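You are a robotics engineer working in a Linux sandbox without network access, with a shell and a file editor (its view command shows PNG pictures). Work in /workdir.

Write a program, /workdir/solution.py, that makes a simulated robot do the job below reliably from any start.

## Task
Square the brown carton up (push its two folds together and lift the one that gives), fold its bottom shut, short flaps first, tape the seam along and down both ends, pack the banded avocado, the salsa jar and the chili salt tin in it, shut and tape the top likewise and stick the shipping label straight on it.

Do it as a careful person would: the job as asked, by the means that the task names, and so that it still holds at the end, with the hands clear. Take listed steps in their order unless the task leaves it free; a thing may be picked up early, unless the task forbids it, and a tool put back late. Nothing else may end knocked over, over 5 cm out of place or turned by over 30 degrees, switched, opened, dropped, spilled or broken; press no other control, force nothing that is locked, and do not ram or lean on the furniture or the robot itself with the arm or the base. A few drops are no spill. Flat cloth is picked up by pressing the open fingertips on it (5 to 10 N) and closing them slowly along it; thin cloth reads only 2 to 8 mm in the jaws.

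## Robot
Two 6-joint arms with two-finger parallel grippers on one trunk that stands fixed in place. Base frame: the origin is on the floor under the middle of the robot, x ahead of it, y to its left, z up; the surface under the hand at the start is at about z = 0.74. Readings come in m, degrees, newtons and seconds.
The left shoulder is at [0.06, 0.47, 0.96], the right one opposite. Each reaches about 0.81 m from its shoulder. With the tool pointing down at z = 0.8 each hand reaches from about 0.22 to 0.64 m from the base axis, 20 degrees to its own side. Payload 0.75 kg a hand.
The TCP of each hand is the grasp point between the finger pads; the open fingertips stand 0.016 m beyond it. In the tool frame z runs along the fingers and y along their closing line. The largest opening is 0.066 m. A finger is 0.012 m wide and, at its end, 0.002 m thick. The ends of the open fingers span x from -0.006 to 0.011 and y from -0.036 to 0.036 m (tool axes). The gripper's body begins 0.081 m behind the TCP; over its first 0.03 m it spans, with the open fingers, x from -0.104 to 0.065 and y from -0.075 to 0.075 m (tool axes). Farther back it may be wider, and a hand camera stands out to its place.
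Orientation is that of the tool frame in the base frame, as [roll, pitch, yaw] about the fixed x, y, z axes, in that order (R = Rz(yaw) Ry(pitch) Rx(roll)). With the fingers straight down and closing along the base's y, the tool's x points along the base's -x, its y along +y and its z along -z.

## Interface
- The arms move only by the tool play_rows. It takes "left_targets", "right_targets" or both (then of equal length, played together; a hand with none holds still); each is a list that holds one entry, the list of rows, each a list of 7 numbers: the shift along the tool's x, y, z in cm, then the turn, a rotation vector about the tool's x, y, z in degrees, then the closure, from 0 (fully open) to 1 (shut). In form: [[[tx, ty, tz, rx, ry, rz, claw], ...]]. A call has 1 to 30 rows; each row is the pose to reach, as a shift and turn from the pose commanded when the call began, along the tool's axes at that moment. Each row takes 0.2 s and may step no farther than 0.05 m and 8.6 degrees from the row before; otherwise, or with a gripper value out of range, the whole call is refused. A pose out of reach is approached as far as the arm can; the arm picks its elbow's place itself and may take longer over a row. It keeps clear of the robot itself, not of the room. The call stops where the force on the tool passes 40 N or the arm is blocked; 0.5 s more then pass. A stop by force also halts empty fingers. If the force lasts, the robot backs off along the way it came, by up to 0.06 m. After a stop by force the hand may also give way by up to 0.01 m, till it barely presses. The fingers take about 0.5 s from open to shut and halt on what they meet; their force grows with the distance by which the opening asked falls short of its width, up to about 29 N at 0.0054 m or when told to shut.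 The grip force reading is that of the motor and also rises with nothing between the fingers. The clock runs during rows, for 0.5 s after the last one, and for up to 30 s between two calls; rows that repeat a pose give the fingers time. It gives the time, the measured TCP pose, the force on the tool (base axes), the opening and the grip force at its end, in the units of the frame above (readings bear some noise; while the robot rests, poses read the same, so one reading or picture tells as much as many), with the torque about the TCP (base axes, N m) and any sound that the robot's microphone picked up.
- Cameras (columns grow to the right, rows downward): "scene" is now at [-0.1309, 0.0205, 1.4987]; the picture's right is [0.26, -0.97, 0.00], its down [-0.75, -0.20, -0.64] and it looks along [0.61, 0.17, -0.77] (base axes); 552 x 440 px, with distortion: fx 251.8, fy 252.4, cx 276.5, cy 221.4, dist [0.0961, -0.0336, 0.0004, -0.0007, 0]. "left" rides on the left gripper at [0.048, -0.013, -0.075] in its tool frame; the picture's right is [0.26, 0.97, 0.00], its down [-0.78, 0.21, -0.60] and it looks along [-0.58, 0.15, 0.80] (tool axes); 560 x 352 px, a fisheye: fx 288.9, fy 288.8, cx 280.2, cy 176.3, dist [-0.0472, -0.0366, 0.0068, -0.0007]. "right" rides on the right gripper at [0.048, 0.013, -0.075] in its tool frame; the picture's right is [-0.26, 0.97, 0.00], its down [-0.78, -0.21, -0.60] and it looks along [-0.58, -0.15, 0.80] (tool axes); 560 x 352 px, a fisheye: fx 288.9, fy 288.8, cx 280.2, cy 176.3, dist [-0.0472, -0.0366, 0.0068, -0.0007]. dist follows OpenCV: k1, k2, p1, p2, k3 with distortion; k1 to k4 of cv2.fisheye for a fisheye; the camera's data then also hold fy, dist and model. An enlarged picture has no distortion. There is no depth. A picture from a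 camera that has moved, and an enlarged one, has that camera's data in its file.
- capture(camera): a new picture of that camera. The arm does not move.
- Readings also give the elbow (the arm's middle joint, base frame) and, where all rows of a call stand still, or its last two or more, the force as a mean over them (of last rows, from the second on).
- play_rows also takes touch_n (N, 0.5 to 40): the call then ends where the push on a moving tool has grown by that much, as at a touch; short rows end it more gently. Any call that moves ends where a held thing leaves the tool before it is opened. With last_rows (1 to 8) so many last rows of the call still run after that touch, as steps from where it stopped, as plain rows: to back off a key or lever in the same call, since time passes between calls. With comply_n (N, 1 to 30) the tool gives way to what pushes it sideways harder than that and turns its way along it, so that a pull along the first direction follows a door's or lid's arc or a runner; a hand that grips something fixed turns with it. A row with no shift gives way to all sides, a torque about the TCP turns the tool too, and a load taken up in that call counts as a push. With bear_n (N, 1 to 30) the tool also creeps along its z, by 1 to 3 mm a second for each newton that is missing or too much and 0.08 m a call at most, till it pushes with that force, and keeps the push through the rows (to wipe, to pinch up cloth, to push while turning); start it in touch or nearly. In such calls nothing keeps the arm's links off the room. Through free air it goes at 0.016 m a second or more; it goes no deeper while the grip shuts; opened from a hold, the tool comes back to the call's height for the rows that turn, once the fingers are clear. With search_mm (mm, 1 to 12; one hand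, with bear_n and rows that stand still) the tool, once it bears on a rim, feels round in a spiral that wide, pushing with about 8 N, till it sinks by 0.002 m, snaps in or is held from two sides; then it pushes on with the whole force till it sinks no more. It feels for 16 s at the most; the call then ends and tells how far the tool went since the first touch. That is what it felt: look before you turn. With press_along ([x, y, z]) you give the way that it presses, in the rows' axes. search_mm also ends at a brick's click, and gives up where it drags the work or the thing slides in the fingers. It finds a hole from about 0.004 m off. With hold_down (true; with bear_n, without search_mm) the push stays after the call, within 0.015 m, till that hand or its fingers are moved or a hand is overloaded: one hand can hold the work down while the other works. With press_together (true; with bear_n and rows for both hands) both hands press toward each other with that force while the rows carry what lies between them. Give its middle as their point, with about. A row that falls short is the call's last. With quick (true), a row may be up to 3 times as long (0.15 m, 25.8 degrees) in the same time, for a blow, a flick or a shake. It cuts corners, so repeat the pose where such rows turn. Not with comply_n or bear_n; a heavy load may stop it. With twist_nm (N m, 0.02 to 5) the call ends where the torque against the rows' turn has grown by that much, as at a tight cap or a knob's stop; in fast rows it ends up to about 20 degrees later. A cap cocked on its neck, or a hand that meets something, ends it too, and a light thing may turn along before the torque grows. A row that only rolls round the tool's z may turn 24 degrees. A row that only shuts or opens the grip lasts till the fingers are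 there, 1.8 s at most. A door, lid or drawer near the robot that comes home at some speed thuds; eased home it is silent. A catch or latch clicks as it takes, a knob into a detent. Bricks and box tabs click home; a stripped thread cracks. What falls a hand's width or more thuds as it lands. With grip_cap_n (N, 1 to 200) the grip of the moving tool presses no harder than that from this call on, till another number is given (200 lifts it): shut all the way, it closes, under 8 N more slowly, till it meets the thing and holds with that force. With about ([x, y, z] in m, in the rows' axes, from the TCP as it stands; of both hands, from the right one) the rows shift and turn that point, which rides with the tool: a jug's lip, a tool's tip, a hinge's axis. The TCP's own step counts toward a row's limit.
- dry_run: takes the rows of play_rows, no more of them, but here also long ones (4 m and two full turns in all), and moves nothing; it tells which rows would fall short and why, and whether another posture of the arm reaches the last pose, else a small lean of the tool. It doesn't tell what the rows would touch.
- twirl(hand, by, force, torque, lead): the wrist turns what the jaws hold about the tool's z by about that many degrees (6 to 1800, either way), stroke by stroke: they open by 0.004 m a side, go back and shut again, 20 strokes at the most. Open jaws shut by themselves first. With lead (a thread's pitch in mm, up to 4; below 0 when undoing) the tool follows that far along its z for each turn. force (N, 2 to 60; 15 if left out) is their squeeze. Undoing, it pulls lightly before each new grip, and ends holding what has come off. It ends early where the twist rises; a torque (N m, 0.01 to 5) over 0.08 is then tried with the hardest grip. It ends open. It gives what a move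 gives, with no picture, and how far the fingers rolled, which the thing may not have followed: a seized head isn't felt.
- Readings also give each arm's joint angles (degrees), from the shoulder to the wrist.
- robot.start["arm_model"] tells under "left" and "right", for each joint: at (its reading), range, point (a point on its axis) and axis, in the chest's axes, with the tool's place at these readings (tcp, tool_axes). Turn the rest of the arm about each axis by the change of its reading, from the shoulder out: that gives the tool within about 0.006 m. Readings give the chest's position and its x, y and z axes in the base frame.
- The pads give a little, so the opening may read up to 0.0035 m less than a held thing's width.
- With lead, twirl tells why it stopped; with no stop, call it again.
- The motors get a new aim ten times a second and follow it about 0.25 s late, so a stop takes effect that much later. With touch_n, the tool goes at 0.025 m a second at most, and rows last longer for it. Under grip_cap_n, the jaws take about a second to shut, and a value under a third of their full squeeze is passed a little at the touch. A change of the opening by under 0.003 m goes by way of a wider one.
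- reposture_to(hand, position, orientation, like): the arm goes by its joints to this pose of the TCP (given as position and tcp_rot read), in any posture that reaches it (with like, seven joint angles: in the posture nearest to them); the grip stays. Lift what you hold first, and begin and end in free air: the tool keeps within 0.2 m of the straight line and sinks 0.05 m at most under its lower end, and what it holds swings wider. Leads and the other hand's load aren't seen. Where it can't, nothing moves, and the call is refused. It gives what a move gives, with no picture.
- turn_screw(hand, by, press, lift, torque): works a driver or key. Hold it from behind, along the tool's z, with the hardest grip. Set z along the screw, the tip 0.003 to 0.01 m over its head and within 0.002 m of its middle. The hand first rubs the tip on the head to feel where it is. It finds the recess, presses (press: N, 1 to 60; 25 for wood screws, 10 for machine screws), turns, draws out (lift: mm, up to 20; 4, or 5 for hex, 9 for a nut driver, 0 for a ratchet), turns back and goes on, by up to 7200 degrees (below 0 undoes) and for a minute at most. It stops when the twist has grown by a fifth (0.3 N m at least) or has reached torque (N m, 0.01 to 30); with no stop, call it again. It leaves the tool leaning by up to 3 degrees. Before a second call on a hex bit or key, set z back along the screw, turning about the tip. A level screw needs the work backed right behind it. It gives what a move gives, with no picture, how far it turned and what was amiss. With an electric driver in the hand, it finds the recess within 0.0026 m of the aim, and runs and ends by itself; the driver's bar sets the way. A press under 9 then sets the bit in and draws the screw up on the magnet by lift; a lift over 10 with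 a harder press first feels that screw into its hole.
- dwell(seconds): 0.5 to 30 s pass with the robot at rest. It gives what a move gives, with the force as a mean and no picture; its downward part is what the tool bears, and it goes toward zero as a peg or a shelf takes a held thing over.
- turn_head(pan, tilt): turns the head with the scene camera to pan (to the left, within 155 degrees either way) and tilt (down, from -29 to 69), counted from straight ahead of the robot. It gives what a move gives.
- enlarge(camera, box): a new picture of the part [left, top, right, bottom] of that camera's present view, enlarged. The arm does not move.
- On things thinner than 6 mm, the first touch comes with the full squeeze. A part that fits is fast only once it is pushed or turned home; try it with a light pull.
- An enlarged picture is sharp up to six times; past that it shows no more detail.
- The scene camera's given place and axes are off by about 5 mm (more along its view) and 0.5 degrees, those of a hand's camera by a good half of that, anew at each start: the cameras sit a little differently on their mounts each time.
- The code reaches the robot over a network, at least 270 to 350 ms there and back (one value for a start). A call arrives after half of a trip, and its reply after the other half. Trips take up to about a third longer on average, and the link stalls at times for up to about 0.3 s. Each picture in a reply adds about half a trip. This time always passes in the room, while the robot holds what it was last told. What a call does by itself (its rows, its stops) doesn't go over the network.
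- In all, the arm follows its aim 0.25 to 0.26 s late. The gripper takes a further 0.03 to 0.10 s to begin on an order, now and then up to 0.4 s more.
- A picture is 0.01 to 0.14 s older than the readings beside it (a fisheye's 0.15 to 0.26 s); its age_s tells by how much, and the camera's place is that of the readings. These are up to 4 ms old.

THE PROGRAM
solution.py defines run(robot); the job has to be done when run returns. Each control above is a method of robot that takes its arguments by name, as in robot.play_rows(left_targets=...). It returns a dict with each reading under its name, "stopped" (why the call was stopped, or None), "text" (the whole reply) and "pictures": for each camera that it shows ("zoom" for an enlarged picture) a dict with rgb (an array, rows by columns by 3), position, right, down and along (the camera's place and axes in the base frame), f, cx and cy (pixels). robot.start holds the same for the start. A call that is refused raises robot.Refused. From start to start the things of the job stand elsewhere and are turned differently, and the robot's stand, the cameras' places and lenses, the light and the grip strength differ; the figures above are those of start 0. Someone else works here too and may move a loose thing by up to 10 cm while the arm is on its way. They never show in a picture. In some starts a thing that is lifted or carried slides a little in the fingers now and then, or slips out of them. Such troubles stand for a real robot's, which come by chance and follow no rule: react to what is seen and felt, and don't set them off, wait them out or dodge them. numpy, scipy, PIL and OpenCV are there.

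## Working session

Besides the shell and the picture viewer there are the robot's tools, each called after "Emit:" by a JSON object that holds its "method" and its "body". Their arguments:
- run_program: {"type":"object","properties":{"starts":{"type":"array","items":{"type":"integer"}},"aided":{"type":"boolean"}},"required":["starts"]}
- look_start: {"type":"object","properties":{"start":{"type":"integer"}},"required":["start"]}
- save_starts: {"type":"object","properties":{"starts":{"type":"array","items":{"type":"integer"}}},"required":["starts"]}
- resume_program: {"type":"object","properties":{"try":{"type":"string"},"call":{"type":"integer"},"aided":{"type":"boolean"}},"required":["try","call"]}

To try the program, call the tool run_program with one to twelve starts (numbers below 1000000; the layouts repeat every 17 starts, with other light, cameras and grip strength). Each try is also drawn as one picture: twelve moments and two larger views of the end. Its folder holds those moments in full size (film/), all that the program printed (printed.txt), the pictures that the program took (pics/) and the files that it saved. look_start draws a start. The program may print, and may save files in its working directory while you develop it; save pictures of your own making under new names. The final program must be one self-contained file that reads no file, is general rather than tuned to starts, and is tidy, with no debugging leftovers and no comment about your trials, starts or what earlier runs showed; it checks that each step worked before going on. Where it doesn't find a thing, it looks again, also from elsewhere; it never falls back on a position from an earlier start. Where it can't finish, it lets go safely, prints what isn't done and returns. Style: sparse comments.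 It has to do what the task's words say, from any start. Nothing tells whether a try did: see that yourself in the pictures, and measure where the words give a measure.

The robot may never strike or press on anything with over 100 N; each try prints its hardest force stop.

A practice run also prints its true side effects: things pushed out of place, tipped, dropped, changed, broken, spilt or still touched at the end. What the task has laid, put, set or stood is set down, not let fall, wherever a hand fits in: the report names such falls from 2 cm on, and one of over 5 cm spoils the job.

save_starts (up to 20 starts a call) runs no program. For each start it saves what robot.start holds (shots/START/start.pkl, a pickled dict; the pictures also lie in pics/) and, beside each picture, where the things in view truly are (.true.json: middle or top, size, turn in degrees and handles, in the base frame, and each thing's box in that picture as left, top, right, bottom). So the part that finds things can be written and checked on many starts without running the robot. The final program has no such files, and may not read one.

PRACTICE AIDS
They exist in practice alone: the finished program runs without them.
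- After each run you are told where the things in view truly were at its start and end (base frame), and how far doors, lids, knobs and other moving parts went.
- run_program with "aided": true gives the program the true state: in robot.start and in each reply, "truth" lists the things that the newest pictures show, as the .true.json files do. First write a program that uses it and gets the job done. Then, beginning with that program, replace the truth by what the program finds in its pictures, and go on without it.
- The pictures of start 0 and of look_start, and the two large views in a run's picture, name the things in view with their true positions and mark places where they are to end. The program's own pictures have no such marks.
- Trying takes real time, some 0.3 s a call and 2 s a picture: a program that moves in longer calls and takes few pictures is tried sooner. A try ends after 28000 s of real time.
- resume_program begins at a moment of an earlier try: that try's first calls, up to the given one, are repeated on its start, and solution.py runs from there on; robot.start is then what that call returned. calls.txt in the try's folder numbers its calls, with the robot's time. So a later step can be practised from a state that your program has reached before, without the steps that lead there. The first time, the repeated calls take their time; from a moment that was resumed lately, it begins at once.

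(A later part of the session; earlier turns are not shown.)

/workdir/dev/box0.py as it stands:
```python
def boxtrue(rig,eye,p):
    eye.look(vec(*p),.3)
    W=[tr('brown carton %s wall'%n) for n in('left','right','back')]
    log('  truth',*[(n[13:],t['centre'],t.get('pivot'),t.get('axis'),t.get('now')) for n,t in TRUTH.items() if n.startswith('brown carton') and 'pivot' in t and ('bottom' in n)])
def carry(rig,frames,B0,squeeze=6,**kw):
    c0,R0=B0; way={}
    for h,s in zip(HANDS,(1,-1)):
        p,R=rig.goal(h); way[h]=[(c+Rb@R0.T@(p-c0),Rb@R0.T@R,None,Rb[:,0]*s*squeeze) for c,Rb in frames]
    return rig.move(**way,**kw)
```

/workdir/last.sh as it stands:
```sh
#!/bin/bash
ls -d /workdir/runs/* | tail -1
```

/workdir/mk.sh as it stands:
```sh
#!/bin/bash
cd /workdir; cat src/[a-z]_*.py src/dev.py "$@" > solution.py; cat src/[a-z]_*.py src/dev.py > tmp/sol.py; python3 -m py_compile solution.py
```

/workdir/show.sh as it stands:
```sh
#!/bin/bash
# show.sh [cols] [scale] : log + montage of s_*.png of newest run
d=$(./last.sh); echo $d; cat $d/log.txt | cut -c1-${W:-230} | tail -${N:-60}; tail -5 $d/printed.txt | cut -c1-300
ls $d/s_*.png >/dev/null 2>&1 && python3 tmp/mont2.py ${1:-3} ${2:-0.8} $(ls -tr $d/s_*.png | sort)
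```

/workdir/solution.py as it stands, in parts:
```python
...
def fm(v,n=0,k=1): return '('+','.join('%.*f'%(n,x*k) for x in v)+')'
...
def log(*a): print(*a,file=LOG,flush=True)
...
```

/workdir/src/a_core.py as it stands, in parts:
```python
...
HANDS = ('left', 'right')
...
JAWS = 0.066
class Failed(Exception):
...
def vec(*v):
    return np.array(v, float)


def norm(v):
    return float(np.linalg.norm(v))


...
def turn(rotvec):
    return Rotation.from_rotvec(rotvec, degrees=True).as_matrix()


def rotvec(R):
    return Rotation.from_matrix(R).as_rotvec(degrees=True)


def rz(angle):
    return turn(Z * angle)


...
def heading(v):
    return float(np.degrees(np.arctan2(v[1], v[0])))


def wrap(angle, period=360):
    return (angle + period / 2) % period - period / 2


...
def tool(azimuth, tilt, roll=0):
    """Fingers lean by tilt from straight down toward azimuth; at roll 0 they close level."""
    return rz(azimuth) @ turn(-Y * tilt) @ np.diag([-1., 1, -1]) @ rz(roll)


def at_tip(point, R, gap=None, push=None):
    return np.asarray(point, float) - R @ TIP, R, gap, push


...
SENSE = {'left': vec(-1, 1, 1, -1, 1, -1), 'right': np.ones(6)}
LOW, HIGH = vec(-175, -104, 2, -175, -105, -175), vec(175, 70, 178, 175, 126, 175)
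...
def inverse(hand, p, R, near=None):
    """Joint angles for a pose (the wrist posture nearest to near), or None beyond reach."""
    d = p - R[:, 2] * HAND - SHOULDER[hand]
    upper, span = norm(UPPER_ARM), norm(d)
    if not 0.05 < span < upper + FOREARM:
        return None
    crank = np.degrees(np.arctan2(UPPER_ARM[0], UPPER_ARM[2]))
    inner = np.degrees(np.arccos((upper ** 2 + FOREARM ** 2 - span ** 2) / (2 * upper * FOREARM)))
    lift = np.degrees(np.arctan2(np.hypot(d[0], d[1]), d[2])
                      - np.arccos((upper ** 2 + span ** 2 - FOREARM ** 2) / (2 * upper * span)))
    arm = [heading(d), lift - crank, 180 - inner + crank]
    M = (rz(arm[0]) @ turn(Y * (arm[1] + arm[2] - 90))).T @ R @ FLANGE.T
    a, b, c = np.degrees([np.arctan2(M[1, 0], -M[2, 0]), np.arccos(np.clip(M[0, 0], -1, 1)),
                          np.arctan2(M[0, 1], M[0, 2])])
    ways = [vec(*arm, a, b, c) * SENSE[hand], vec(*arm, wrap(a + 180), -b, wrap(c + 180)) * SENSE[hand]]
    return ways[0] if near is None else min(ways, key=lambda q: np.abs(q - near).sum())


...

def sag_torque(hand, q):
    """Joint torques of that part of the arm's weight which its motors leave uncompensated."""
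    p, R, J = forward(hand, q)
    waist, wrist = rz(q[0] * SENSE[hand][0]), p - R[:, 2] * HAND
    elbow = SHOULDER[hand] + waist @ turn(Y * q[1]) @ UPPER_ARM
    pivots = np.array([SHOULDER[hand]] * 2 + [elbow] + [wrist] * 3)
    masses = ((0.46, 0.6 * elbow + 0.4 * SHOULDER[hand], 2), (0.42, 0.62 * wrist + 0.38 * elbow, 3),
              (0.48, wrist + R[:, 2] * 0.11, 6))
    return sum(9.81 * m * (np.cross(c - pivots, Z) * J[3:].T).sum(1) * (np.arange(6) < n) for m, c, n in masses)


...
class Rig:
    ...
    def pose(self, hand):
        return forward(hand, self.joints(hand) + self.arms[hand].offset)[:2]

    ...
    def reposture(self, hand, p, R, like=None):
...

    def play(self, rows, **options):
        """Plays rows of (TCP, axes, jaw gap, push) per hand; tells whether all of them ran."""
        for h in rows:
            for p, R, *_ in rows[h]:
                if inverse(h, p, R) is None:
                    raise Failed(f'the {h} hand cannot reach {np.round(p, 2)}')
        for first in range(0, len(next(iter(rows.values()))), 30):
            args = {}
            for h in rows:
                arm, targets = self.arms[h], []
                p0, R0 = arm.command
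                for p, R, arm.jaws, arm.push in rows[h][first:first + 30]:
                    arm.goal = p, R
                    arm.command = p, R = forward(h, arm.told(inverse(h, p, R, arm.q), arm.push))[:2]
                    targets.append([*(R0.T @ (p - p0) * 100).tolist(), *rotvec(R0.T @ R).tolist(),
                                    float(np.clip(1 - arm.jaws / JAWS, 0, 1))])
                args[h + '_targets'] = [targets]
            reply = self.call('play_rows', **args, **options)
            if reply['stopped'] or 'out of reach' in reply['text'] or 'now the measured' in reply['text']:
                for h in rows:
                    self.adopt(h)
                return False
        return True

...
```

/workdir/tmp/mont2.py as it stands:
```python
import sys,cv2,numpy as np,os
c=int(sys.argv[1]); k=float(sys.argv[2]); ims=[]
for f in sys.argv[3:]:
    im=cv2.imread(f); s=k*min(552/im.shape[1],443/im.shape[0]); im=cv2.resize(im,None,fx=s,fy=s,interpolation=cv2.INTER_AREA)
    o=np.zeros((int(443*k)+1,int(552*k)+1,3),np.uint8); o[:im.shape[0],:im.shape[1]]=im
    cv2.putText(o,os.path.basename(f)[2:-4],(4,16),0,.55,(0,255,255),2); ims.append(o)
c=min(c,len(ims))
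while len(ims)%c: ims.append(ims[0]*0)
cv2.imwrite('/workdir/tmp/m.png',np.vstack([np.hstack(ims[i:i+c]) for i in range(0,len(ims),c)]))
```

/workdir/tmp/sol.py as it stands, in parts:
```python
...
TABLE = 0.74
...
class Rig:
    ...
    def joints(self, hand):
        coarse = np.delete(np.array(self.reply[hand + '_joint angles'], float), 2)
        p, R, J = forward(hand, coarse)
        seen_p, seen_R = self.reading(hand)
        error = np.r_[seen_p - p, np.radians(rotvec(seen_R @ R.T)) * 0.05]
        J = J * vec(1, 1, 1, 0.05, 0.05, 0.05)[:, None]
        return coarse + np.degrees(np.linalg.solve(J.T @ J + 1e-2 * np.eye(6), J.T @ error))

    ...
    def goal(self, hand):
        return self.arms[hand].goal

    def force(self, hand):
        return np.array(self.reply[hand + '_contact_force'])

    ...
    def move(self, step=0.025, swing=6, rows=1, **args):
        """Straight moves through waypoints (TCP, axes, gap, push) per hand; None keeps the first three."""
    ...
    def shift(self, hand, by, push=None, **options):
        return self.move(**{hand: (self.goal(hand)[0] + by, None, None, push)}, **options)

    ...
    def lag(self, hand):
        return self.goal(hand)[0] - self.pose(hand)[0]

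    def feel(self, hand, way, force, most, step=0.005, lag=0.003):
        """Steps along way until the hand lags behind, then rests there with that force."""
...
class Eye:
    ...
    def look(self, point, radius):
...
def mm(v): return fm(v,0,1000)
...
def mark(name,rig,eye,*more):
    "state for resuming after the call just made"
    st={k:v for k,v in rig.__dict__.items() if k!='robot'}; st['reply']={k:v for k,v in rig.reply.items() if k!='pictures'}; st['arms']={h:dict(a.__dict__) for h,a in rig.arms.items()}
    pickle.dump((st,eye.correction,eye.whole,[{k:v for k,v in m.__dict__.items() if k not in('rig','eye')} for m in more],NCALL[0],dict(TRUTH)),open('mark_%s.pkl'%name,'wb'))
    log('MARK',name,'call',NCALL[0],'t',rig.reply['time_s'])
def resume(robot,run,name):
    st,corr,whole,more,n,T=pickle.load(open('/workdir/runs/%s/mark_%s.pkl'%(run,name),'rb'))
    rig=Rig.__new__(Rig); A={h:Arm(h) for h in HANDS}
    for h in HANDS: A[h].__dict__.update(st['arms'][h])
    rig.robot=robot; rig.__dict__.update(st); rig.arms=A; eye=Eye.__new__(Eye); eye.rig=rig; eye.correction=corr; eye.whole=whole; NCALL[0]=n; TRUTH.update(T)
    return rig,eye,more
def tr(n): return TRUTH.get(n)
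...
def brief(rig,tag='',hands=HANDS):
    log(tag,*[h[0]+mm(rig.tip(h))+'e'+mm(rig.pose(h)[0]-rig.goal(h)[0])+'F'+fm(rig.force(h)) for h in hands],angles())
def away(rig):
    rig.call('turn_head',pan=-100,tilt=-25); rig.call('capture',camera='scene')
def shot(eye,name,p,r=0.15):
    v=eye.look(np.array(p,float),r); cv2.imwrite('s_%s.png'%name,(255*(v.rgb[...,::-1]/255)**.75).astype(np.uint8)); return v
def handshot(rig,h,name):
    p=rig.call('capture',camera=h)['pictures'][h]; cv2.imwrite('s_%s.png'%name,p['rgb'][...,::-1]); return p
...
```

Emit:
{"method": "resume_program", "body": {"try": "032_start0", "call": 95, "aided": true}}

```text
start 0: the program crashed; ended at 148 s after 1 calls; force stops 0; side effects: none; picture: runs/033_start0/film.png
truly, at the start (base frame, m): brown carton middle [0.363, -0.065, 0.742], turned -89.0 degrees; banded avocado middle [0.316, 0.183, 0.772], turned -86.0 degrees; brown carton inside top [0.318, -0.066, 0.813], turned -89.0 degrees; salsa jar middle [0.383, 0.24, 0.778], turned -86.0 degrees; chili salt tin middle [0.388, 0.15, 0.761], turned -86.0 degrees; shipping label middle [0.534, 0.18, 0.815], turned -113.0 degrees; brown carton left wall middle [0.362, -0.035, 0.748], turned to 2.0 degrees (shut 90.0, open 0.0); brown carton left bottom flap middle [0.279, -0.037, 0.748], turned to 0.0 degrees (shut 90.0, open 0.0); brown carton front bottom flap middle [0.276, -0.067, 0.742], turned to 0.0 degrees (shut 90.0, open 0.0); brown carton left top flap middle [0.444, -0.033, 0.748], turned to 0.0 degrees (shut 90.0, open 0.0); brown carton front top flap middle [0.449, -0.063, 0.742], turned to 0.0 degrees (shut 90.0, open 0.0); brown carton back wall middle [0.366, -0.205, 0.751], turned to 178.0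 degrees (shut 90.0, open 0.0); brown carton back bottom flap middle [0.279, -0.207, 0.751], turned to 0.0 degrees (shut 90.0, open 0.0); brown carton back top flap middle [0.452, -0.203, 0.751], turned to 0.0 degrees (shut 90.0, open 0.0); goods tray middle [0.352, 0.193, 0.746], turned -86.0 degrees; label feeder middle [0.558, 0.17, 0.777], turned -113.0 degrees
truly, at the end (base frame, m): brown carton middle [0.36, -0.125, 0.742], turned -89.0 degrees; banded avocado middle [0.316, 0.183, 0.772], turned -86.0 degrees; salsa jar middle [0.383, 0.24, 0.778], turned -86.0 degrees; chili salt tin middle [0.388, 0.15, 0.761], turned -86.0 degrees; shipping label middle [0.534, 0.18, 0.815], turned -113.0 degrees; brown carton right wall middle [0.362, -0.235, 0.813], turned to 82.9 degrees (shut 90.0, open 0.0); brown carton back wall middle [0.36, -0.142, 0.884], turned to 97.1 degrees (shut 90.0, open 0.0); brown carton right top flap middle [0.444, -0.233, 0.813], turned to 0.0 degrees (shut 90.0, open 0.0); brown carton right bottom flap middle [0.279, -0.237, 0.813], turned to 0.0 degrees (shut 90.0, open 0.0); brown carton back top flap middle [0.446, -0.14, 0.884], turned to 0.0 degrees (shut 90.0, open 0.0); brown carton back bottom flap middle [0.274, -0.144, 0.884], turned to 0.0 degrees (shut 90.0, open 0.0); goods tray middle [0.352, 0.193, 0.746], turned -86.0 degrees; brown carton left wall middle [0.358, -0.032, 0.813], turned to 82.9 degrees (shut 90.0, open 0.0); brown carton left bottom flap middle [0.275, -0.033, 0.813], turned to 0.0 degrees (shut 90.0, open 0.0); brown carton front top flap middle [0.446, -0.123, 0.742], turned to 0.5 degrees (shut 90.0, open 0.0); brown carton left top flap middle [0.44, -0.03, 0.813], turned to 0.0 degrees (shut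 90.0, open 0.0)
truly, parts that move: brown carton left wall turns from 90 (shut) to 0 (open) degrees: 2 at the start, 2 to 135 on the way, 82.9 at the end; brown carton left bottom flap turns from 90 (shut) to 0 (open) degrees: 0 at the start, 0 to 0 on the way, 0 at the end; brown carton front bottom flap turns from 90 (shut) to 0 (open) degrees: 0 at the start, 0 to 0.1 on the way, 0.1 at the end; brown carton left top flap turns from 90 (shut) to 0 (open) degrees: 0 at the start, 0 to 0 on the way, 0 at the end; brown carton front top flap turns from 90 (shut) to 0 (open) degrees: 0 at the start, 0 to 0.5 on the way, 0.5 at the end; brown carton back wall turns from 90 (shut) to 0 (open) degrees: 178 at the start, 45 to 178 on the way, 97.1 at the end; brown carton back bottom flap turns from 90 (shut) to 0 (open) degrees: 0 at the start, 0 to 0 on the way, 0 at the end; brown carton back top flap turns from 90 (shut) to 0 (open) degrees: 0 at the start, 0 to 0 on the way, 0 at the end
Traceback (most recent call last):
  File "solution.py", line 516, in run
    p=at_tip(G[h][0]-s*u*.03+Z*.06,R)[0]; log(h,inverse(h,p,R)); rig.reposture(h,p,R)
                                                                 ~~~~~~~~~~~~~^^^^^^^
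  File "solution.py", line 204, in reposture
    raise Failed(f'the {hand} hand cannot reach {np.round(p, 2)}')
<run_path>.Failed: the left hand cannot reach [0.35 0.01 0.9 ]
```

```bash
cd /workdir; sed -i 's/cut -c1-230/cut -c1-${W:-230}/' show.sh; W=600 ./show.sh 3 0.8
```

```text
/workdir/runs/033_start0
[ 0.36   -0.1335  0.813 ]
left [ 57.6562  21.6625 117.1132 178.4089  21.7478 128.6308]
    p=at_tip(G[h][0]-s*u*.03+Z*.06,R)[0]; log(h,inverse(h,p,R)); rig.reposture(h,p,R)
                                                                 ~~~~~~~~~~~~~^^^^^^^
  File "solution.py", line 204, in reposture
    raise Failed(f'the {hand} hand cannot reach {np.round(p, 2)}')
<run_path>.Failed: the left hand cannot reach [0.35 0.01 0.9 ]
```

View /workdir/tmp/m.png

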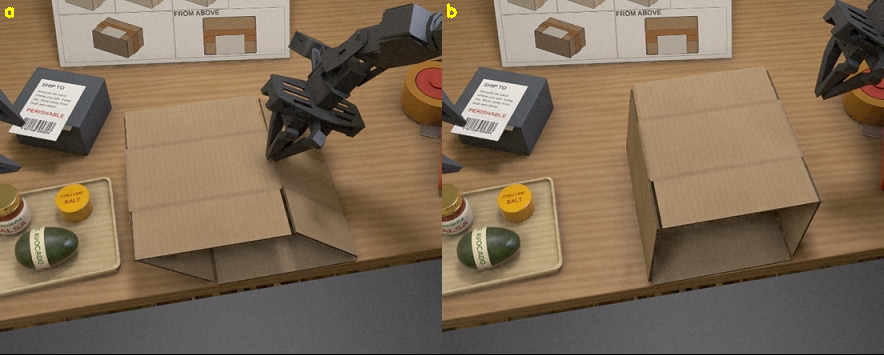

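```bash
cd /workdir; python3 - <<'E'
s=open('src/a_core.py').read()
s=s.replace('''def sag_torque(''','''def between(a, b, t):
    return a[0] + t * (b[0] - a[0]), a[1] @ turn(t * rotvec(a[1].T @ b[1]))


def posture(hand, way):
    """The first joint angles with which the arm follows way best, and its least margin (degrees) on it."""
    poses = way[:1]
    for a, b in zip(way, way[1:]):
        n = int(max(norm(b[0] - a[0]) / 0.04, norm(rotvec(a[1].T @ b[1])) / 10)) + 1
        poses += [between(a, b, k / n) for k in range(1, n + 1)]
    plain = [inverse(hand, *pose[:2]) for pose in poses]
    if any(q is None for q in plain):
        return None, -180
    options = []
    for first in (plain[0], flipped(plain[0])):
        qs = [first]
        for q in plain[1:]:
            qs.append(min(q, flipped(q), key=lambda q: np.abs(q - qs[-1]).sum()))
        qs = np.array(qs)
        jump = np.abs(np.diff(qs, axis=0)).max(initial=0)
        options.append((first, min((qs - LOW).min(), (HIGH - qs).min(), qs[:, 2].min() - 12, 60 - jump)))
    return max(options, key=lambda option: option[1])


def sag_torque(''')
s=s.replace('''    ways = [vec(*arm, a, b, c) * SENSE[hand], vec(*arm, wrap(a + 180), -b, wrap(c + 180)) * SENSE[hand]]
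    return ways[0] if near is None else min(ways, key=lambda q: np.abs(q - near).sum())
''','''    q = vec(*arm, a, b, c) * SENSE[hand]
    return q if near is None else min(q, flipped(q), key=lambda q: np.abs(q - near).sum())


def flipped(q):
    return vec(*q[:3], wrap(q[3] + 180), -q[4], wrap(q[5] + 180))
''')
s=s.replace('''    def play(self''','''    def enter(self, hand, way):
        """Goes to the first pose of way, in the posture that suits the rest of it."""
        q, margin = posture(hand, way)
        if margin < 0:
            raise Failed(f'the {hand} hand cannot work at {np.round(way[0][0], 2)}')
        self.reposture(hand, *way[0][:2], q)

    def play(self''')
open('src/a_core.py','w').write(s)
s=open('dev/t.py').read()
s=s.replace("log(h,inverse(h,p,R)); rig.reposture(h,p,R)","""g=at_tip(*G[h]); way=[(p,R),g]+[(vec(.38,-.13,.9)+M@(g[0]-c),M@R) for M in [turn(-u*a) for a in (0,30,60,90)]+[rz(20)@turn(-u*90)]]
        log(h,posture(h,way)); rig.enter(h,way)""")
open('dev/t.py','w').write(s)
E
./mk.sh dev/box0.py dev/t.py; cat > tmp/k.py <<'E'
import os; os.environ['OFFLINE']='1'
exec(open('solution.py').read())
yaw=-89; u=rz(yaw)[:,0]; c=vec(.36,-.1335,.813); half=turn(u*45)
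for h,s in zip(HANDS,(1,-1)):
    R=half@tool(yaw+(0 if s>0 else 180),50); g=at_tip(c-s*u*.107+Z*.018,R)
    way=[g]+[(vec(.38,-.13,.9)+M@(g[0]-c),M@R) for M in [turn(-u*a) for a in (0,30,60,90)]+[rz(20)@turn(-u*90)]]
    q,m=posture(h,way); print(h,q,m)
    for w in way: q=inverse(h,*w[:2],q); print(fm(q),fm(w[1][:,2],2))
E
python3 tmp/k.py
```

```text
left [ 59.8076  33.6291 111.3302   2.8322 -27.9464 -54.3714] 3.544038099245199
(60,34,111,3,-28,-54) (0.47,-0.76,-0.45)
(57,22,109,-5,-14,-49) (0.47,-0.76,-0.45)
(49,25,96,64,24,-100) (0.18,-0.76,-0.62)
(42,35,80,60,52,-74) (-0.15,-0.77,-0.62)
(37,49,63,67,74,-54) (-0.44,-0.77,-0.45)
(42,33,94,84,49,-64) (-0.15,-0.88,-0.45)
right [ 17.5906  18.7972 149.3673 -47.8427 -54.6155 -42.7181] -4.583895455142894
(18,19,149,-48,-55,-43) (0.44,0.77,-0.45)
(17,-0,144,-67,-42,-15) (0.44,0.77,-0.45)
(13,5,128,-109,-49,44) (0.15,0.77,-0.62)
(11,17,110,-123,-69,77) (-0.18,0.76,-0.62)
(9,32,95,-125,-90,100) (-0.47,0.76,-0.45)
(14,49,63,-132,-110,104) (-0.70,0.55,-0.45)
```

```bash
cd /workdir; python3 - <<'E'
s=open('src/a_core.py').read()
s=s.replace('''def sag_torque(''','''def block(xs, ys, zs):
    return np.stack(np.meshgrid(xs, ys, zs), -1).reshape(-1, 3) / 1000


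HAND_BODY = np.vstack([block((-18, 18), np.linspace(-76, 76, 7), (-70, -100)), block((45, 65), (-23, 23), (-65, -85)),
                       block((-55,), (-21, 21), (-81,)), block((-80, -110), (-21, 21), (-92, -138)),
                       block((-35, 35), (-35, 35), (-150, -200))])
FINGER = np.vstack([block((-1.5, 9.1), (0.7,), (16.3,)), block((-11.6, 13.6), (3, 14), (-12,)),
                    block((-26, 26), (5, 22), (-48,))])


def hand_points(p, R, gap=None):
    finger = FINGER + Y * (JAWS if gap is None else gap) / 2
    return p + np.vstack([HAND_BODY, finger, finger * vec(1, -1, 1)]) @ R.T


def sag_torque(''')
open('src/a_core.py','w').write(s)
E
cat >> dev/box0.py <<'E'
def clampway(h,frames,point,floor=.82,angles=(0,15,30,45,60,75,90),verbose=0):
    s=1 if h=='left' else -1; c0,R0=frames[0]; u=R0[:,0]; out=[]
    for a in angles:
      for tilt in (50,60,70,80):
        for roll in (0,180):
            R=turn(u*a)@tool(heading(u*s),tilt,roll); g=at_tip(point,R)
            way=[(g[0]-s*u*.03+Z*.05,R)]+[(c+M@R0.T@(g[0]-c0),M@R0.T@R) for c,M in frames]
            low=min(hand_points(*w)[:len(HAND_BODY),2].min() for w in way)-floor
            q,m=posture(h,way); out.append((min(m,low*1000+5),m,low,a,tilt,roll,way))
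    out.sort(key=lambda o:-o[0])
    if verbose: [print(h,fm(o[:2]),'%.3f'%o[2],o[3:6]) for o in out[:6]]
    return out[0][-1]
E
./mk.sh dev/box0.py dev/t.py; cat > tmp/k.py <<'E'
import os; os.environ['OFFLINE']='1'
exec(open('solution.py').read())
import time
for yaw,c,dy in((-89,vec(.36,-.1335,.813),0),(-89,vec(.36,-.1335,.813),20),(-70,vec(.40,-.2,.813),0),(-100,vec(.38,-.22,.813),20)):
  u=rz(yaw)[:,0]; R0=rz(yaw); c1=vec(.38,-.16,.9); t=time.time(); print(yaw,dy)
  F=[(c,R0)]+[(c1,turn(-u*a)@R0) for a in(0,30,60,90)]+[(c1-Z*.039,rz(dy)@turn(-u*90)@R0)]
  for h,s in zip(HANDS,(1,-1)): clampway(h,F,c-s*u*.107+Z*.03,verbose=1)
  print(time.time()-t)
E
python3 tmp/k.py
```

```text
-89 0
left (2,2) -0.003 (30, 50, 0)
left (-0,4) -0.005 (30, 50, 180)
left (-4,16) -0.009 (45, 60, 0)
left (-4,10) -0.009 (30, 60, 0)
left (-12,14) -0.017 (30, 70, 0)
left (-14,18) -0.019 (45, 70, 0)
right (6,12) 0.001 (45, 50, 0)
right (2,3) -0.003 (30, 50, 0)
right (1,28) -0.004 (45, 50, 180)
right (-0,24) -0.005 (30, 50, 180)
right (-4,15) -0.009 (45, 60, 0)
right (-4,8) -0.009 (30, 60, 0)
0.35142040252685547
-89 20
left (2,6) -0.003 (30, 50, 0)
left (-0,8) -0.005 (30, 50, 180)
left (-4,20) -0.009 (45, 60, 0)
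left (-4,14) -0.009 (30, 60, 0)
left (-12,19) -0.017 (30, 70, 0)
left (-14,23) -0.019 (45, 70, 0)
right (1,17) -0.004 (45, 50, 180)
right (-0,6) -0.005 (30, 50, 180)
right (-4,-1) -0.009 (45, 60, 0)
right (-4,-4) 0.001 (45, 50, 0)
right (-9,-9) -0.009 (30, 60, 0)
right (-12,-4) -0.017 (30, 70, 0)
0.37592077255249023
-70 0
left (6,13) 0.001 (45, 50, 0)
left (2,8) -0.003 (30, 50, 0)
left (-4,6) -0.009 (45, 60, 0)
left (-4,-2) -0.009 (30, 60, 0)
left (-12,27) -0.017 (30, 70, 0)
left (-14,26) -0.019 (45, 70, 0)
right (1,1) -0.003 (30, 50, 0)
right (1,15) -0.004 (45, 50, 180)
right (-0,5) -0.005 (30, 50, 180)
right (-4,-3) -0.009 (45, 60, 0)
right (-4,-1) -0.009 (30, 60, 0)
right (-6,-6) 0.001 (45, 50, 0)
0.3350496292114258
-100 20
left (-4,1) -0.009 (45, 60, 0)
left (-12,5) -0.017 (30, 70, 0)
left (-14,10) -0.019 (45, 70, 0)
left (-16,-2) -0.021 (60, 50, 0)
left (-18,4) -0.023 (45, 60, 180)
left (-18,4) -0.023 (60, 50, 180)
right (6,7) 0.001 (45, 50, 0)
right (1,21) -0.004 (45, 50, 180)
right (-0,18) -0.005 (30, 50, 180)
right (-3,-3) -0.003 (30, 50, 0)
right (-4,9) -0.009 (45, 60, 0)
right (-4,2) -0.009 (30, 60, 0)
0.37984561920166016
```

```bash
cd /workdir; cat > dev/t.py <<'E'
def run(robot):
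    rig,eye,_=resume(robot,'032_start0','sq'); eye.look(vec(.36,-.12,.8),.3)
    C=tr('brown carton'); yaw=C['yaw']; u,v=rz(yaw)[:,0],rz(yaw)[:,1]; R0=rz(yaw)
    c=(vec(*tr('brown carton left wall')['centre'])+tr('brown carton right wall')['centre'])/2; log(c)
    c1=vec(.38,-.15,.90); R2=rz(15)@turn(-u*90)@R0
    F=[(c,R0)]+[(c1,turn(-u*a)@R0) for a in(0,30,60,90)]+[(c1-Z*.025,R2)]; W={}
    for h,s in zip(HANDS,(1,-1)):
        W[h]=clampway(h,F,c-s*u*.107+Z*.028+u*.003,.808); rig.enter(h,W[h]); log(h,rig.joints(h))
    rig.move(**{h:(W[h][1][0]-s*u*.02,None,JAWS) for h,s in zip(HANDS,(1,-1))}); brief(rig,'near')
    rig.move(**{h:W[h][1] for h in HANDS},step=.005); brief(rig,'touch')
    carry(rig,F[:1],F[0],rows=3); brief(rig,'squeeze')
    carry(rig,F[1:2],F[0],step=.015); brief(rig,'lift'); shot(eye,'a',c1,.25)
    carry(rig,F[2:5],F[1]); brief(rig,'rolled'); shot(eye,'b',c1,.25)
    carry(rig,F[5:],F[4]); brief(rig,'yawed')
    c3=F[5][0]-Z*.017; carry(rig,[(c3,R2)],F[5],step=.004); brief(rig,'down'); u=R2[:,0]
    rig.move(**{h:() for h in HANDS},rows=3); brief(rig,'eased')
    rig.move(**{h:(rig.goal(h)[0]-s*u*.04,) for h,s in zip(HANDS,(1,-1))}); brief(rig,'free')
    shot(eye,'c',c1,.25); boxtrue(rig,eye,c3); mark('up',rig,eye)
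    away(rig)
E
./mk.sh dev/box0.py dev/t.py
```

```text
(no output)
```

Emit:
{"method": "resume_program", "body": {"try": "032_start0", "call": 95, "aided": true}}

```text
start 0: the program ran to its end; ended at 177 s after 18 calls; force stops 0; side effects: gk carton left top is still touched; picture: runs/034_start0/film.png
truly, at the start (base frame, m): brown carton middle [0.363, -0.065, 0.742], turned -89.0 degrees; banded avocado middle [0.316, 0.183, 0.772], turned -86.0 degrees; brown carton inside top [0.318, -0.066, 0.813], turned -89.0 degrees; salsa jar middle [0.383, 0.24, 0.778], turned -86.0 degrees; chili salt tin middle [0.388, 0.15, 0.761], turned -86.0 degrees; shipping label middle [0.534, 0.18, 0.815], turned -113.0 degrees; brown carton left wall middle [0.362, -0.035, 0.748], turned to 2.0 degrees (shut 90.0, open 0.0); brown carton left bottom flap middle [0.279, -0.037, 0.748], turned to 0.0 degrees (shut 90.0, open 0.0); brown carton front bottom flap middle [0.276, -0.067, 0.742], turned to 0.0 degrees (shut 90.0, open 0.0); brown carton left top flap middle [0.444, -0.033, 0.748], turned to 0.0 degrees (shut 90.0, open 0.0); brown carton front top flap middle [0.449, -0.063, 0.742], turned to 0.0 degrees (shut 90.0, open 0.0); brown carton back wall middle [0.366, -0.205, 0.751], turned to 178.0 degrees (shut 90.0, open 0.0); brown carton back bottom flap middle [0.279, -0.207, 0.751], turned to 0.0 degrees (shut 90.0, open 0.0); brown carton back top flap middle [0.452, -0.203, 0.751], turned to 0.0 degrees (shut 90.0, open 0.0); goods tray middle [0.352, 0.193, 0.746], turned -86.0 degrees; label feeder middle [0.558, 0.17, 0.777], turned -113.0 degrees
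truly, at the end (base frame, m): brown carton middle [0.322, -0.032, 0.742], turned -73.0 degrees; banded avocado middle [0.316, 0.184, 0.772], turned -86.0 degrees; brown carton inside top [0.28, -0.045, 0.813], turned -73.0 degrees; salsa jar middle [0.382, 0.24, 0.778], turned -86.0 degrees; chili salt tin middle [0.388, 0.151, 0.761], turned -86.0 degrees; shipping label middle [0.534, 0.18, 0.815], turned -113.0 degrees; brown carton left top flap middle [0.387, 0.039, 0.792], turned to 1.1 degrees (shut 90.0, open 0.0); brown carton left wall middle [0.308, 0.015, 0.793], turned to 42.6 degrees (shut 90.0, open 0.0); brown carton front top flap middle [0.405, -0.007, 0.742], turned to 0.7 degrees (shut 90.0, open 0.0); brown carton back top flap middle [0.435, -0.106, 0.84], turned to 0.0 degrees (shut 90.0, open 0.0); brown carton back wall middle [0.352, -0.131, 0.84], turned to 137.4 degrees (shut 90.0, open 0.0); brown carton left bottom flap middle [0.229, -0.009, 0.792], turned to 0.0 degrees (shut 90.0, open 0.0); brown carton right top flap middle [0.445, -0.155, 0.79], turned to 0.0 degrees (shut 90.0, open 0.0); brown carton right wall middle [0.367, -0.179, 0.79], turned to 42.6 degrees (shut 90.0, open 0.0); red tape gun middle [0.464, -0.444, 0.769], turned -25.0 degrees; brown carton front bottom flap middle [0.24, -0.057, 0.742], turned to 0.5 degrees (shut 90.0, open 0.0)
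truly, parts that move: brown carton left wall turns from 90 (shut) to 0 (open) degrees: 2 at the start, 2 to 83 on the way, 42.6 at the end; brown carton left bottom flap turns from 90 (shut) to 0 (open) degrees: 0 at the start, 0 to 0 on the way, 0 at the end; brown carton front bottom flap turns from 90 (shut) to 0 (open) degrees: 0 at the start, 0 to 0.5 on the way, 0.5 at the end; brown carton left top flap turns from 90 (shut) to 0 (open) degrees: 0 at the start, 0 to 1.1 on the way, 1.1 at the end; brown carton front top flap turns from 90 (shut) to 0 (open) degrees: 0 at the start, 0 to 0.8 on the way, 0.7 at the end; brown carton back wall turns from 90 (shut) to 0 (open) degrees: 178 at the start, 97 to 178 on the way, 137.4 at the end; brown carton back bottom flap turns from 90 (shut) to 0 (open) degrees: 0 at the start, 0 to 0 on the way, 0 at the end; brown carton back top flap turns from 90 (shut) to 0 (open) degrees: 0 at the start, 0 to 0 on the way, 0 at the end
```

```bash
cd /workdir; W=700 ./show.sh 3 0.8
```

```text
/workdir/runs/034_start0
[ 0.36   -0.1335  0.813 ]
left [ 50.376   23.6692 115.4975 -47.491  -28.3834  -3.996 ]
right [  6.222    2.4142 144.3913  92.9083  46.9      7.8113]
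near l(358,-9,840)e(1,0,-1)F(-3,5,3) r(360,-264,840)e(-2,-1,-1)F(2,0,4) C(360,-125,742) y-89 t0 w=83
touch l(359,-29,841)e(1,1,-0)F(-4,8,3) r(363,-245,840)e(1,-2,-1)F(-6,-3,3) C(362,-124,742) y-87 t0 w=83
squeeze l(358,-31,841)e(-0,-1,0)F(-2,5,-6) r(364,-243,841)e(2,0,0)F(0,-5,-1) C(364,-125,747) y-85 t3 w=81
lift l(366,-56,929)e(-12,-10,1)F(1,0,-6) r(375,-251,930)e(-6,9,2)F(0,1,-6) C(362,-105,742) y-84 t0 w=71
rolled l(394,-57,907)e(-12,-11,7)F(-10,6,3) r(409,-249,904)e(-1,10,4)F(-10,-1,3) C(357,-90,742) y-83 t0 w=63
yawed l(375,-48,878)e(-3,-6,3)F(8,-5,-5) r(430,-234,876)e(-7,15,1)F(-12,-2,3) C(332,-49,742) y-74 t0 w=43
down l(375,-49,863)e(-3,-6,5)F(-7,7,4) r(431,-235,861)e(-6,13,3)F(-11,-4,5) C(328,-44,743) y-72 t1 w=36
eased l(375,-45,860)e(-3,-3,2)F(2,-1,4) r(438,-248,859)e(1,0,1)F(0,-0,0) C(328,-42,742) y-72 t0 w=35
free l(368,-5,858)e(1,-1,0)F(7,-6,-6) r(449,-287,858)e(1,-0,-0)F(-14,-2,3) C(322,-32,742) y-73 t0 w=42
  truth ('left bottom flap', [0.229, -0.009, 0.792], [0.263, 0.001, 0.792], [0.21, -0.71, 0.67], 0.0) ('front bottom flap', [0.24, -0.057, 0.742], [0.274, -0.047, 0.742], [-0.29, 0.96, 0.0], 0.5)
MARK up call 111 t 173.1
```

View /workdir/tmp/m.png

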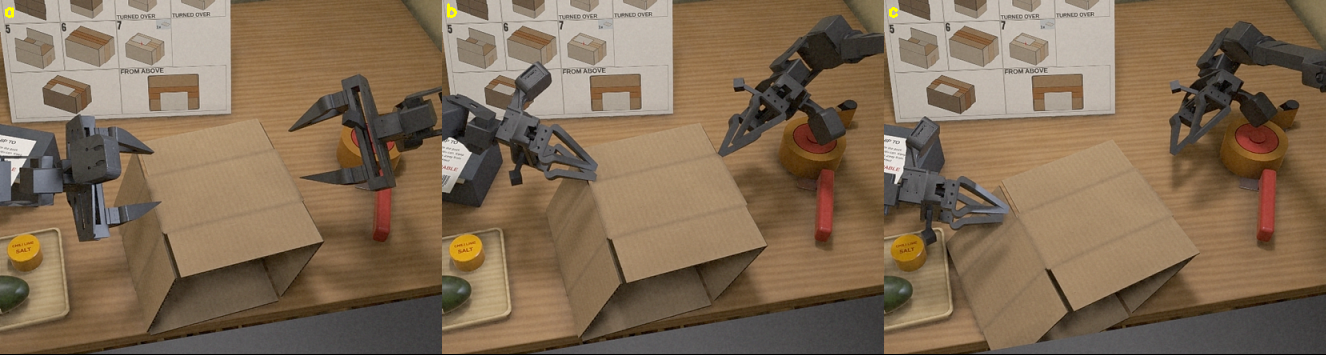

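```bash
cd /workdir; cat > dev/t.py <<'E'
def run(robot):
    rig,eye,_=resume(robot,'032_start0','sq'); eye.look(vec(.36,-.12,.8),.3)
    C=tr('brown carton'); yaw=C['yaw']; u,v=rz(yaw)[:,0],rz(yaw)[:,1]; R0=rz(yaw)
    c=(vec(*tr('brown carton left wall')['centre'])+tr('brown carton right wall')['centre'])/2; log(c)
    c1=vec(.38,-.15,.90); R2=rz(15)@turn(-u*90)@R0
    F=[(c,R0)]+[(c1,turn(-u*a)@R0) for a in(0,30,60,90)]+[(c1-Z*.025,R2)]; W={}
    for h,s in zip(HANDS,(1,-1)):
        W[h]=clampway(h,F,c-s*u*.107+Z*.028+u*.003,.808); rig.enter(h,W[h]); log(h,W[h][1][1].T)
    rig.move(**{h:(W[h][1][0]-s*u*.02,None,JAWS) for h,s in zip(HANDS,(1,-1))}); brief(rig,'near')
    rig.move(**{h:W[h][1] for h in HANDS},step=.005); brief(rig,'touch')
    carry(rig,F[:1],F[0],rows=3); brief(rig,'squeeze'); shot(eye,'0',c,.2); handshot(rig,'left','1'); handshot(rig,'right','2')
    last=F[0]
    for k in range(1,6):
        f=(c+Z*.008*k,R0); carry(rig,[f],last,step=.004); last=f
        if k in(2,3,5): shot(eye,'l%d'%k,c,.2)
        else: eye.look(c,.2)
        brief(rig,k)
    away(rig)
E
./mk.sh dev/box0.py dev/t.py
```

```text
(no output)
```

Emit:
{"method": "resume_program", "body": {"try": "032_start0", "call": 95, "aided": true}}

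```text
start 0: the program ran to its end; ended at 175 s after 21 calls; force stops 0; side effects: gk carton right is still touched; gk carton left is still touched; gk carton right bottom is still touched; picture: runs/035_start0/film.png
truly, at the start (base frame, m): brown carton middle [0.363, -0.065, 0.742], turned -89.0 degrees; banded avocado middle [0.316, 0.183, 0.772], turned -86.0 degrees; brown carton inside top [0.318, -0.066, 0.813], turned -89.0 degrees; salsa jar middle [0.383, 0.24, 0.778], turned -86.0 degrees; chili salt tin middle [0.388, 0.15, 0.761], turned -86.0 degrees; shipping label middle [0.534, 0.18, 0.815], turned -113.0 degrees; brown carton left wall middle [0.362, -0.035, 0.748], turned to 2.0 degrees (shut 90.0, open 0.0); brown carton left bottom flap middle [0.279, -0.037, 0.748], turned to 0.0 degrees (shut 90.0, open 0.0); brown carton front bottom flap middle [0.276, -0.067, 0.742], turned to 0.0 degrees (shut 90.0, open 0.0); brown carton left top flap middle [0.444, -0.033, 0.748], turned to 0.0 degrees (shut 90.0, open 0.0); brown carton front top flap middle [0.449, -0.063, 0.742], turned to 0.0 degrees (shut 90.0, open 0.0); brown carton back wall middle [0.366, -0.205, 0.751], turned to 178.0 degrees (shut 90.0, open 0.0); brown carton back bottom flap middle [0.279, -0.207, 0.751], turned to 0.0 degrees (shut 90.0, open 0.0); brown carton back top flap middle [0.452, -0.203, 0.751], turned to 0.0 degrees (shut 90.0, open 0.0); goods tray middle [0.352, 0.193, 0.746], turned -86.0 degrees; label feeder middle [0.558, 0.17, 0.777], turned -113.0 degrees
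truly, at the end (base frame, m): brown carton middle [0.362, -0.11, 0.764], turned -80.0 degrees; salsa jar middle [0.383, 0.24, 0.778], turned -86.0 degrees; shipping label middle [0.534, 0.18, 0.815], turned -113.0 degrees; brown carton right wall middle [0.382, -0.221, 0.855], turned to 66.8 degrees (shut 90.0, open 0.0); brown carton right bottom flap middle [0.301, -0.235, 0.857], turned to 0.1 degrees (shut 90.0, open 0.0); brown carton left wall middle [0.348, -0.025, 0.814], turned to 66.8 degrees (shut 90.0, open 0.0); brown carton left bottom flap middle [0.267, -0.038, 0.816], turned to 0.0 degrees (shut 90.0, open 0.0); brown carton back wall middle [0.369, -0.135, 0.905], turned to 113.2 degrees (shut 90.0, open 0.0); brown carton left top flap middle [0.429, -0.011, 0.812], turned to 0.0 degrees (shut 90.0, open 0.0); brown carton back bottom flap middle [0.284, -0.15, 0.907], turned to 0.0 degrees (shut 90.0, open 0.0); brown carton right top flap middle [0.464, -0.207, 0.853], turned to 0.0 degrees (shut 90.0, open 0.0); brown carton back top flap middle [0.454, -0.121, 0.903], turned to 0.0 degrees (shut 90.0, open 0.0); brown carton front bottom flap middle [0.276, -0.125, 0.766], turned to 0.6 degrees (shut 90.0, open 0.0); brown carton front top flap middle [0.447, -0.096, 0.762], turned to 0.8 degrees (shut 90.0, open 0.0); goods tray middle [0.352, 0.193, 0.746], turned -86.0 degrees; red tape gun middle [0.464, -0.444, 0.769], turned -25.0 degrees
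truly, parts that move: brown carton left wall turns from 90 (shut) to 0 (open) degrees: 2 at the start, 2 to 83 on the way, 66.8 at the end; brown carton left bottom flap turns from 90 (shut) to 0 (open) degrees: 0 at the start, 0 to 0 on the way, 0 at the end; brown carton front bottom flap turns from 90 (shut) to 0 (open) degrees: 0 at the start, 0 to 0.6 on the way, 0.6 at the end; brown carton left top flap turns from 90 (shut) to 0 (open) degrees: 0 at the start, 0 to 0 on the way, 0 at the end; brown carton front top flap turns from 90 (shut) to 0 (open) degrees: 0 at the start, 0 to 0.8 on the way, 0.8 at the end; brown carton back wall turns from 90 (shut) to 0 (open) degrees: 178 at the start, 97 to 178 on the way, 113.2 at the end; brown carton back bottom flap turns from 90 (shut) to 0 (open) degrees: 0 at the start, 0 to 0 on the way, 0 at the end; brown carton back top flap turns from 90 (shut) to 0 (open) degrees: 0 at the start, 0 to 0 on the way, 0 at the end
```

```bash
cd /workdir; ./show.sh 3 0.9
```

```text
/workdir/runs/035_start0
[ 0.36   -0.1335  0.813 ]
left [[ 0.4242  0.5075 -0.75  ]
 [ 0.8659  0.0151  0.5   ]
 [ 0.2651 -0.8615 -0.433 ]]
right [[-0.3942  0.636   0.6634]
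 [ 0.8659  0.0151  0.5   ]
 [ 0.308   0.7715 -0.5567]]
near l(358,-10,841)e(0,-0,-0)F(-4,5,3) r(360,-265,840)e(-3,-1,-1)F(1,-0,3) C(360,-125,742) y-89 t0 w=83
touch l(360,-29,841)e(2,0,-0)F(-4,7,4) r(364,-246,839)e(2,-2,-2)F(-4,-4,3) C(362,-124,742) y-87 t0 w=83
squeeze l(358,-31,841)e(0,-1,0)F(1,6,-6) r(363,-244,840)e(1,-0,-1)F(-3,-6,-0) C(364,-126,745) y-85 t2 w=83
1 l(350,-35,849)e(-8,-5,-0)F(6,-6,-8) r(360,-238,852)e(-2,6,3)F(2,-1,-9) C(361,-115,766) y-84 t12 w=66
2 l(349,-35,857)e(-9,-5,-0)F(4,-6,-7) r(359,-238,859)e(-2,6,2)F(-0,-2,-7) C(361,-113,767) y-84 t12 w=66
3 l(348,-35,862)e(-10,-5,-3)F(4,-3,-8) r(359,-238,867)e(-2,6,2)F(-0,-2,-6) C(362,-113,768) y-85 t12 w=67
4 l(347,-35,868)e(-11,-5,-5)F(-0,1,-7) r(359,-238,875)e(-3,5,1)F(-0,-2,-8) C(363,-113,772) y-86 t13 w=67
5 l(350,-37,882)e(-8,-7,1)F(0,0,-7) r(358,-238,883)e(-3,6,2)F(0,-2,-7) C(362,-110,763) y-81 t12 w=67
```

View /workdir/tmp/m.png

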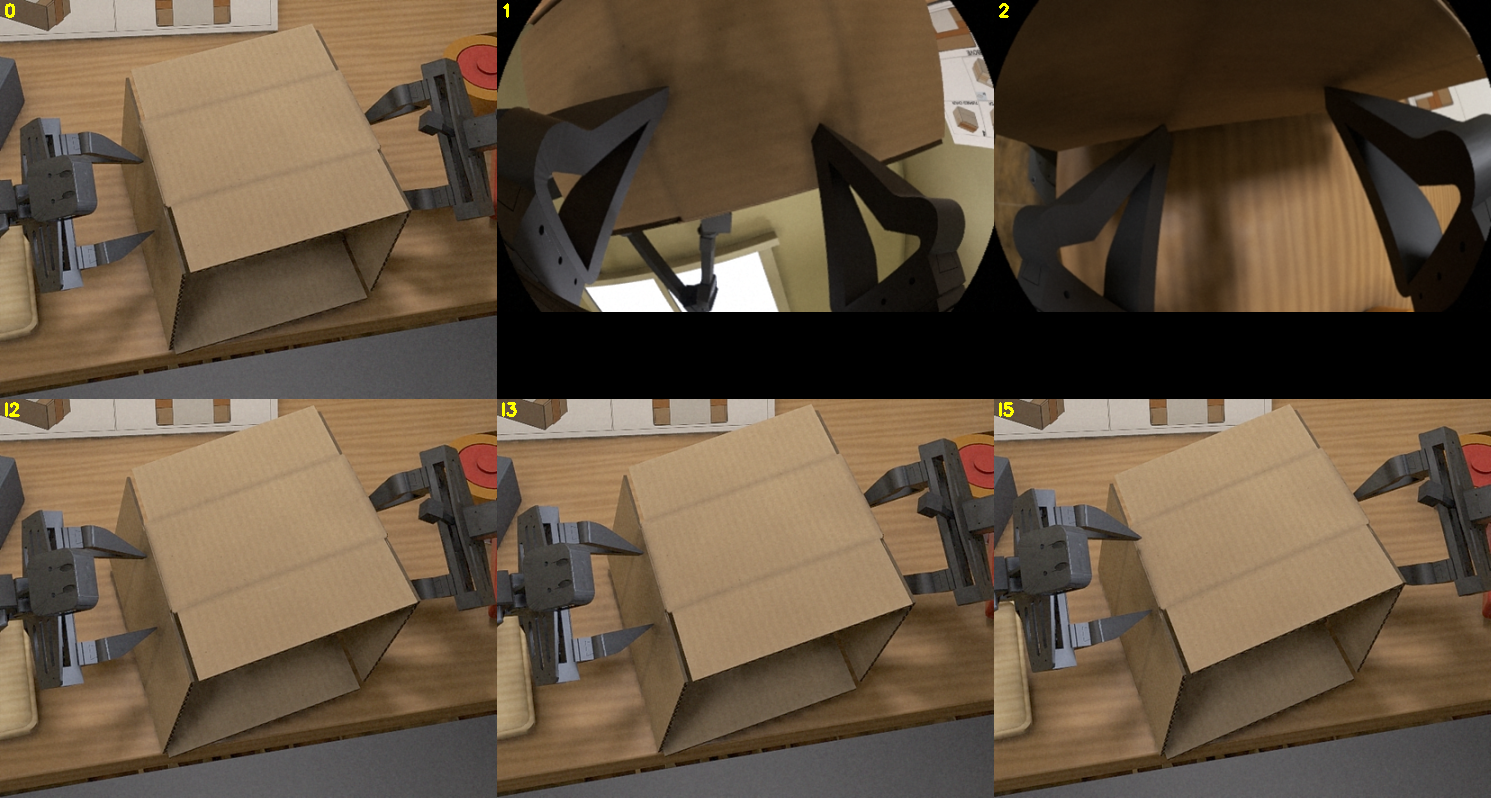

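```bash
cd /workdir
cat > dev/t.py <<'E'
def run(robot):
    rig,eye,_=resume(robot,'030_start3','cal'); eye.look(vec(.42,-.08,.76),.3)
    C=tr('brown carton'); yaw=C['yaw']; u,v=rz(yaw)[:,0],rz(yaw)[:,1]; c=vec(*C['centre'][:2],TABLE)
    def drag(tag,N):
        out=[]
        for d in(.04,-.04):
            c0=vec(*tr('brown carton')['centre']); rig.shift('right',u*d,-Z*N,step=.008); out.append('lag %s F%s moved %.0f'%(mm(rig.lag('right')),fm(rig.force('right')),(tr('brown carton')['centre']-c0)@u*1000))
        log(tag,N,*out)
    R=tool(yaw+180,0); rig.reposture('right',*at_tip(c+u*.12+Z*.06,R)[:2]); drag('air',0)
    rig.move(right=at_tip(c+u*.12+Z*.022,R)); rig.feel('right',-Z,5,.03,lag=.004); brief(rig,'on')
    for N in(5,15): drag('free flat',N)
    rig.reposture('left',*at_tip(c-u*.05+Z*.08,tool(yaw,30))[:2]); rig.move(left=at_tip(c-u*.05+Z*.022,tool(yaw,30))); rig.feel('left',-Z,25,.03,lag=.004); brief(rig,'held')
    for N in(5,15): drag('held flat',N)
    for R in (tool(yaw+180,45),tool(yaw+180,40,180),tool(yaw+180,35,90)):
        rig.shift('right',Z*.05); rig.reposture('right',*at_tip(c+u*.12+Z*.08,R)[:2]); rig.move(right=at_tip(c+u*.12+Z*.03,R,.0 if abs(R[2,1])>.1 else JAWS)); rig.feel('right',-Z,5,.04,lag=.004); brief(rig,'on',['right'])
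        for N in(5,15): drag('held, tilt',N)
    away(rig)
E
./mk.sh dev/box0.py dev/t.py
```

```text
(no output)
```

Emit:
{"method": "resume_program", "body": {"try": "030_start3", "call": 44, "aided": true}}

```text
start 3: the program ran to its end; ended at 161 s after 61 calls; force stops 1, the hardest at 40 N; side effects: gk carton back is still touched; gk carton left is still touched; picture: runs/036_start3/film.png
truly, at the start (base frame, m): brown carton middle [0.421, -0.008, 0.742], turned -86.0 degrees; banded avocado middle [0.43, 0.184, 0.772], turned -7.0 degrees; brown carton inside top [0.376, -0.012, 0.813], turned -86.0 degrees; salsa jar middle [0.386, 0.259, 0.778], turned -7.0 degrees; chili salt tin middle [0.475, 0.249, 0.761], turned -7.0 degrees; shipping label middle [0.614, 0.235, 0.815], turned -94.0 degrees; brown carton back bottom flap middle [0.345, -0.154, 0.751], turned to 0.0 degrees (shut 90.0, open 0.0); brown carton front bottom flap middle [0.335, -0.015, 0.742], turned to 0.0 degrees (shut 90.0, open 0.0); brown carton left bottom flap middle [0.336, 0.016, 0.748], turned to 0.0 degrees (shut 90.0, open 0.0); brown carton back wall middle [0.431, -0.148, 0.751], turned to 178.0 degrees (shut 90.0, open 0.0); brown carton left wall middle [0.419, 0.022, 0.748], turned to 2.0 degrees (shut 90.0, open 0.0); goods tray middle [0.427, 0.22, 0.746], turned -7.0 degrees; brown carton back top flap middle [0.517, -0.141, 0.751], turned to 0.0 degrees (shut 90.0, open 0.0); brown carton left top flap middle [0.501, 0.028, 0.748], turned to 0.0 degrees (shut 90.0, open 0.0); brown carton front top flap middle [0.507, -0.002, 0.742], turned to 0.0 degrees (shut 90.0, open 0.0); label feeder middle [0.64, 0.233, 0.777],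 turned -94.0 degrees
truly, at the end (base frame, m): brown carton middle [0.443, -0.012, 0.742], turned -78.0 degrees; banded avocado middle [0.43, 0.184, 0.772], turned -7.0 degrees; brown carton inside top [0.4, -0.022, 0.814], turned -78.0 degrees; salsa jar middle [0.386, 0.259, 0.778], turned -7.0 degrees; chili salt tin middle [0.475, 0.249, 0.761], turned -7.0 degrees; shipping label middle [0.614, 0.235, 0.815], turned -94.0 degrees; brown carton back wall middle [0.473, -0.149, 0.75], turned to 178.0 degrees (shut 90.0, open 0.0); brown carton left wall middle [0.437, 0.017, 0.749], turned to 2.0 degrees (shut 90.0, open 0.0); brown carton back bottom flap middle [0.388, -0.167, 0.75], turned to 0.4 degrees (shut 90.0, open 0.0); brown carton left bottom flap middle [0.356, 0.0, 0.749], turned to 0.0 degrees (shut 90.0, open 0.0); brown carton left top flap middle [0.517, 0.035, 0.749], turned to 0.0 degrees (shut 90.0, open 0.0); brown carton front bottom flap middle [0.359, -0.031, 0.742], turned to 0.1 degrees (shut 90.0, open 0.0); brown carton front top flap middle [0.527, 0.006, 0.743], turned to 0.1 degrees (shut 90.0, open 0.0); brown carton back top flap middle [0.557, -0.131, 0.75], turned to 0.0 degrees (shut 90.0, open 0.0); goods tray middle [0.427, 0.22, 0.746], turned -7.0 degrees; red tape gun middle [0.491, -0.37, 0.769], turned 11.0 degrees
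truly, parts that move: brown carton back bottom flap turns from 90 (shut) to 0 (open) degrees: 0 at the start, 0 to 0.5 on the way, 0.4 at the end; brown carton front bottom flap turns from 90 (shut) to 0 (open) degrees: 0 at the start, 0 to 0.1 on the way, 0.1 at the end; brown carton left bottom flap turns from 90 (shut) to 0 (open) degrees: 0 at the start, 0 to 0 on the way, 0 at the end; brown carton back wall turns from 90 (shut) to 0 (open) degrees: 178 at the start, 178 to 178 on the way, 178 at the end; brown carton left wall turns from 90 (shut) to 0 (open) degrees: 2 at the start, 2 to 2 on the way, 2 at the end; brown carton back top flap turns from 90 (shut) to 0 (open) degrees: 0 at the start, 0 to 0 on the way, 0 at the end; brown carton left top flap turns from 90 (shut) to 0 (open) degrees: 0 at the start, 0 to 0 on the way, 0 at the end; brown carton front top flap turns from 90 (shut) to 0 (open) degrees: 0 at the start, 0 to 0.2 on the way, 0.1 at the end
```

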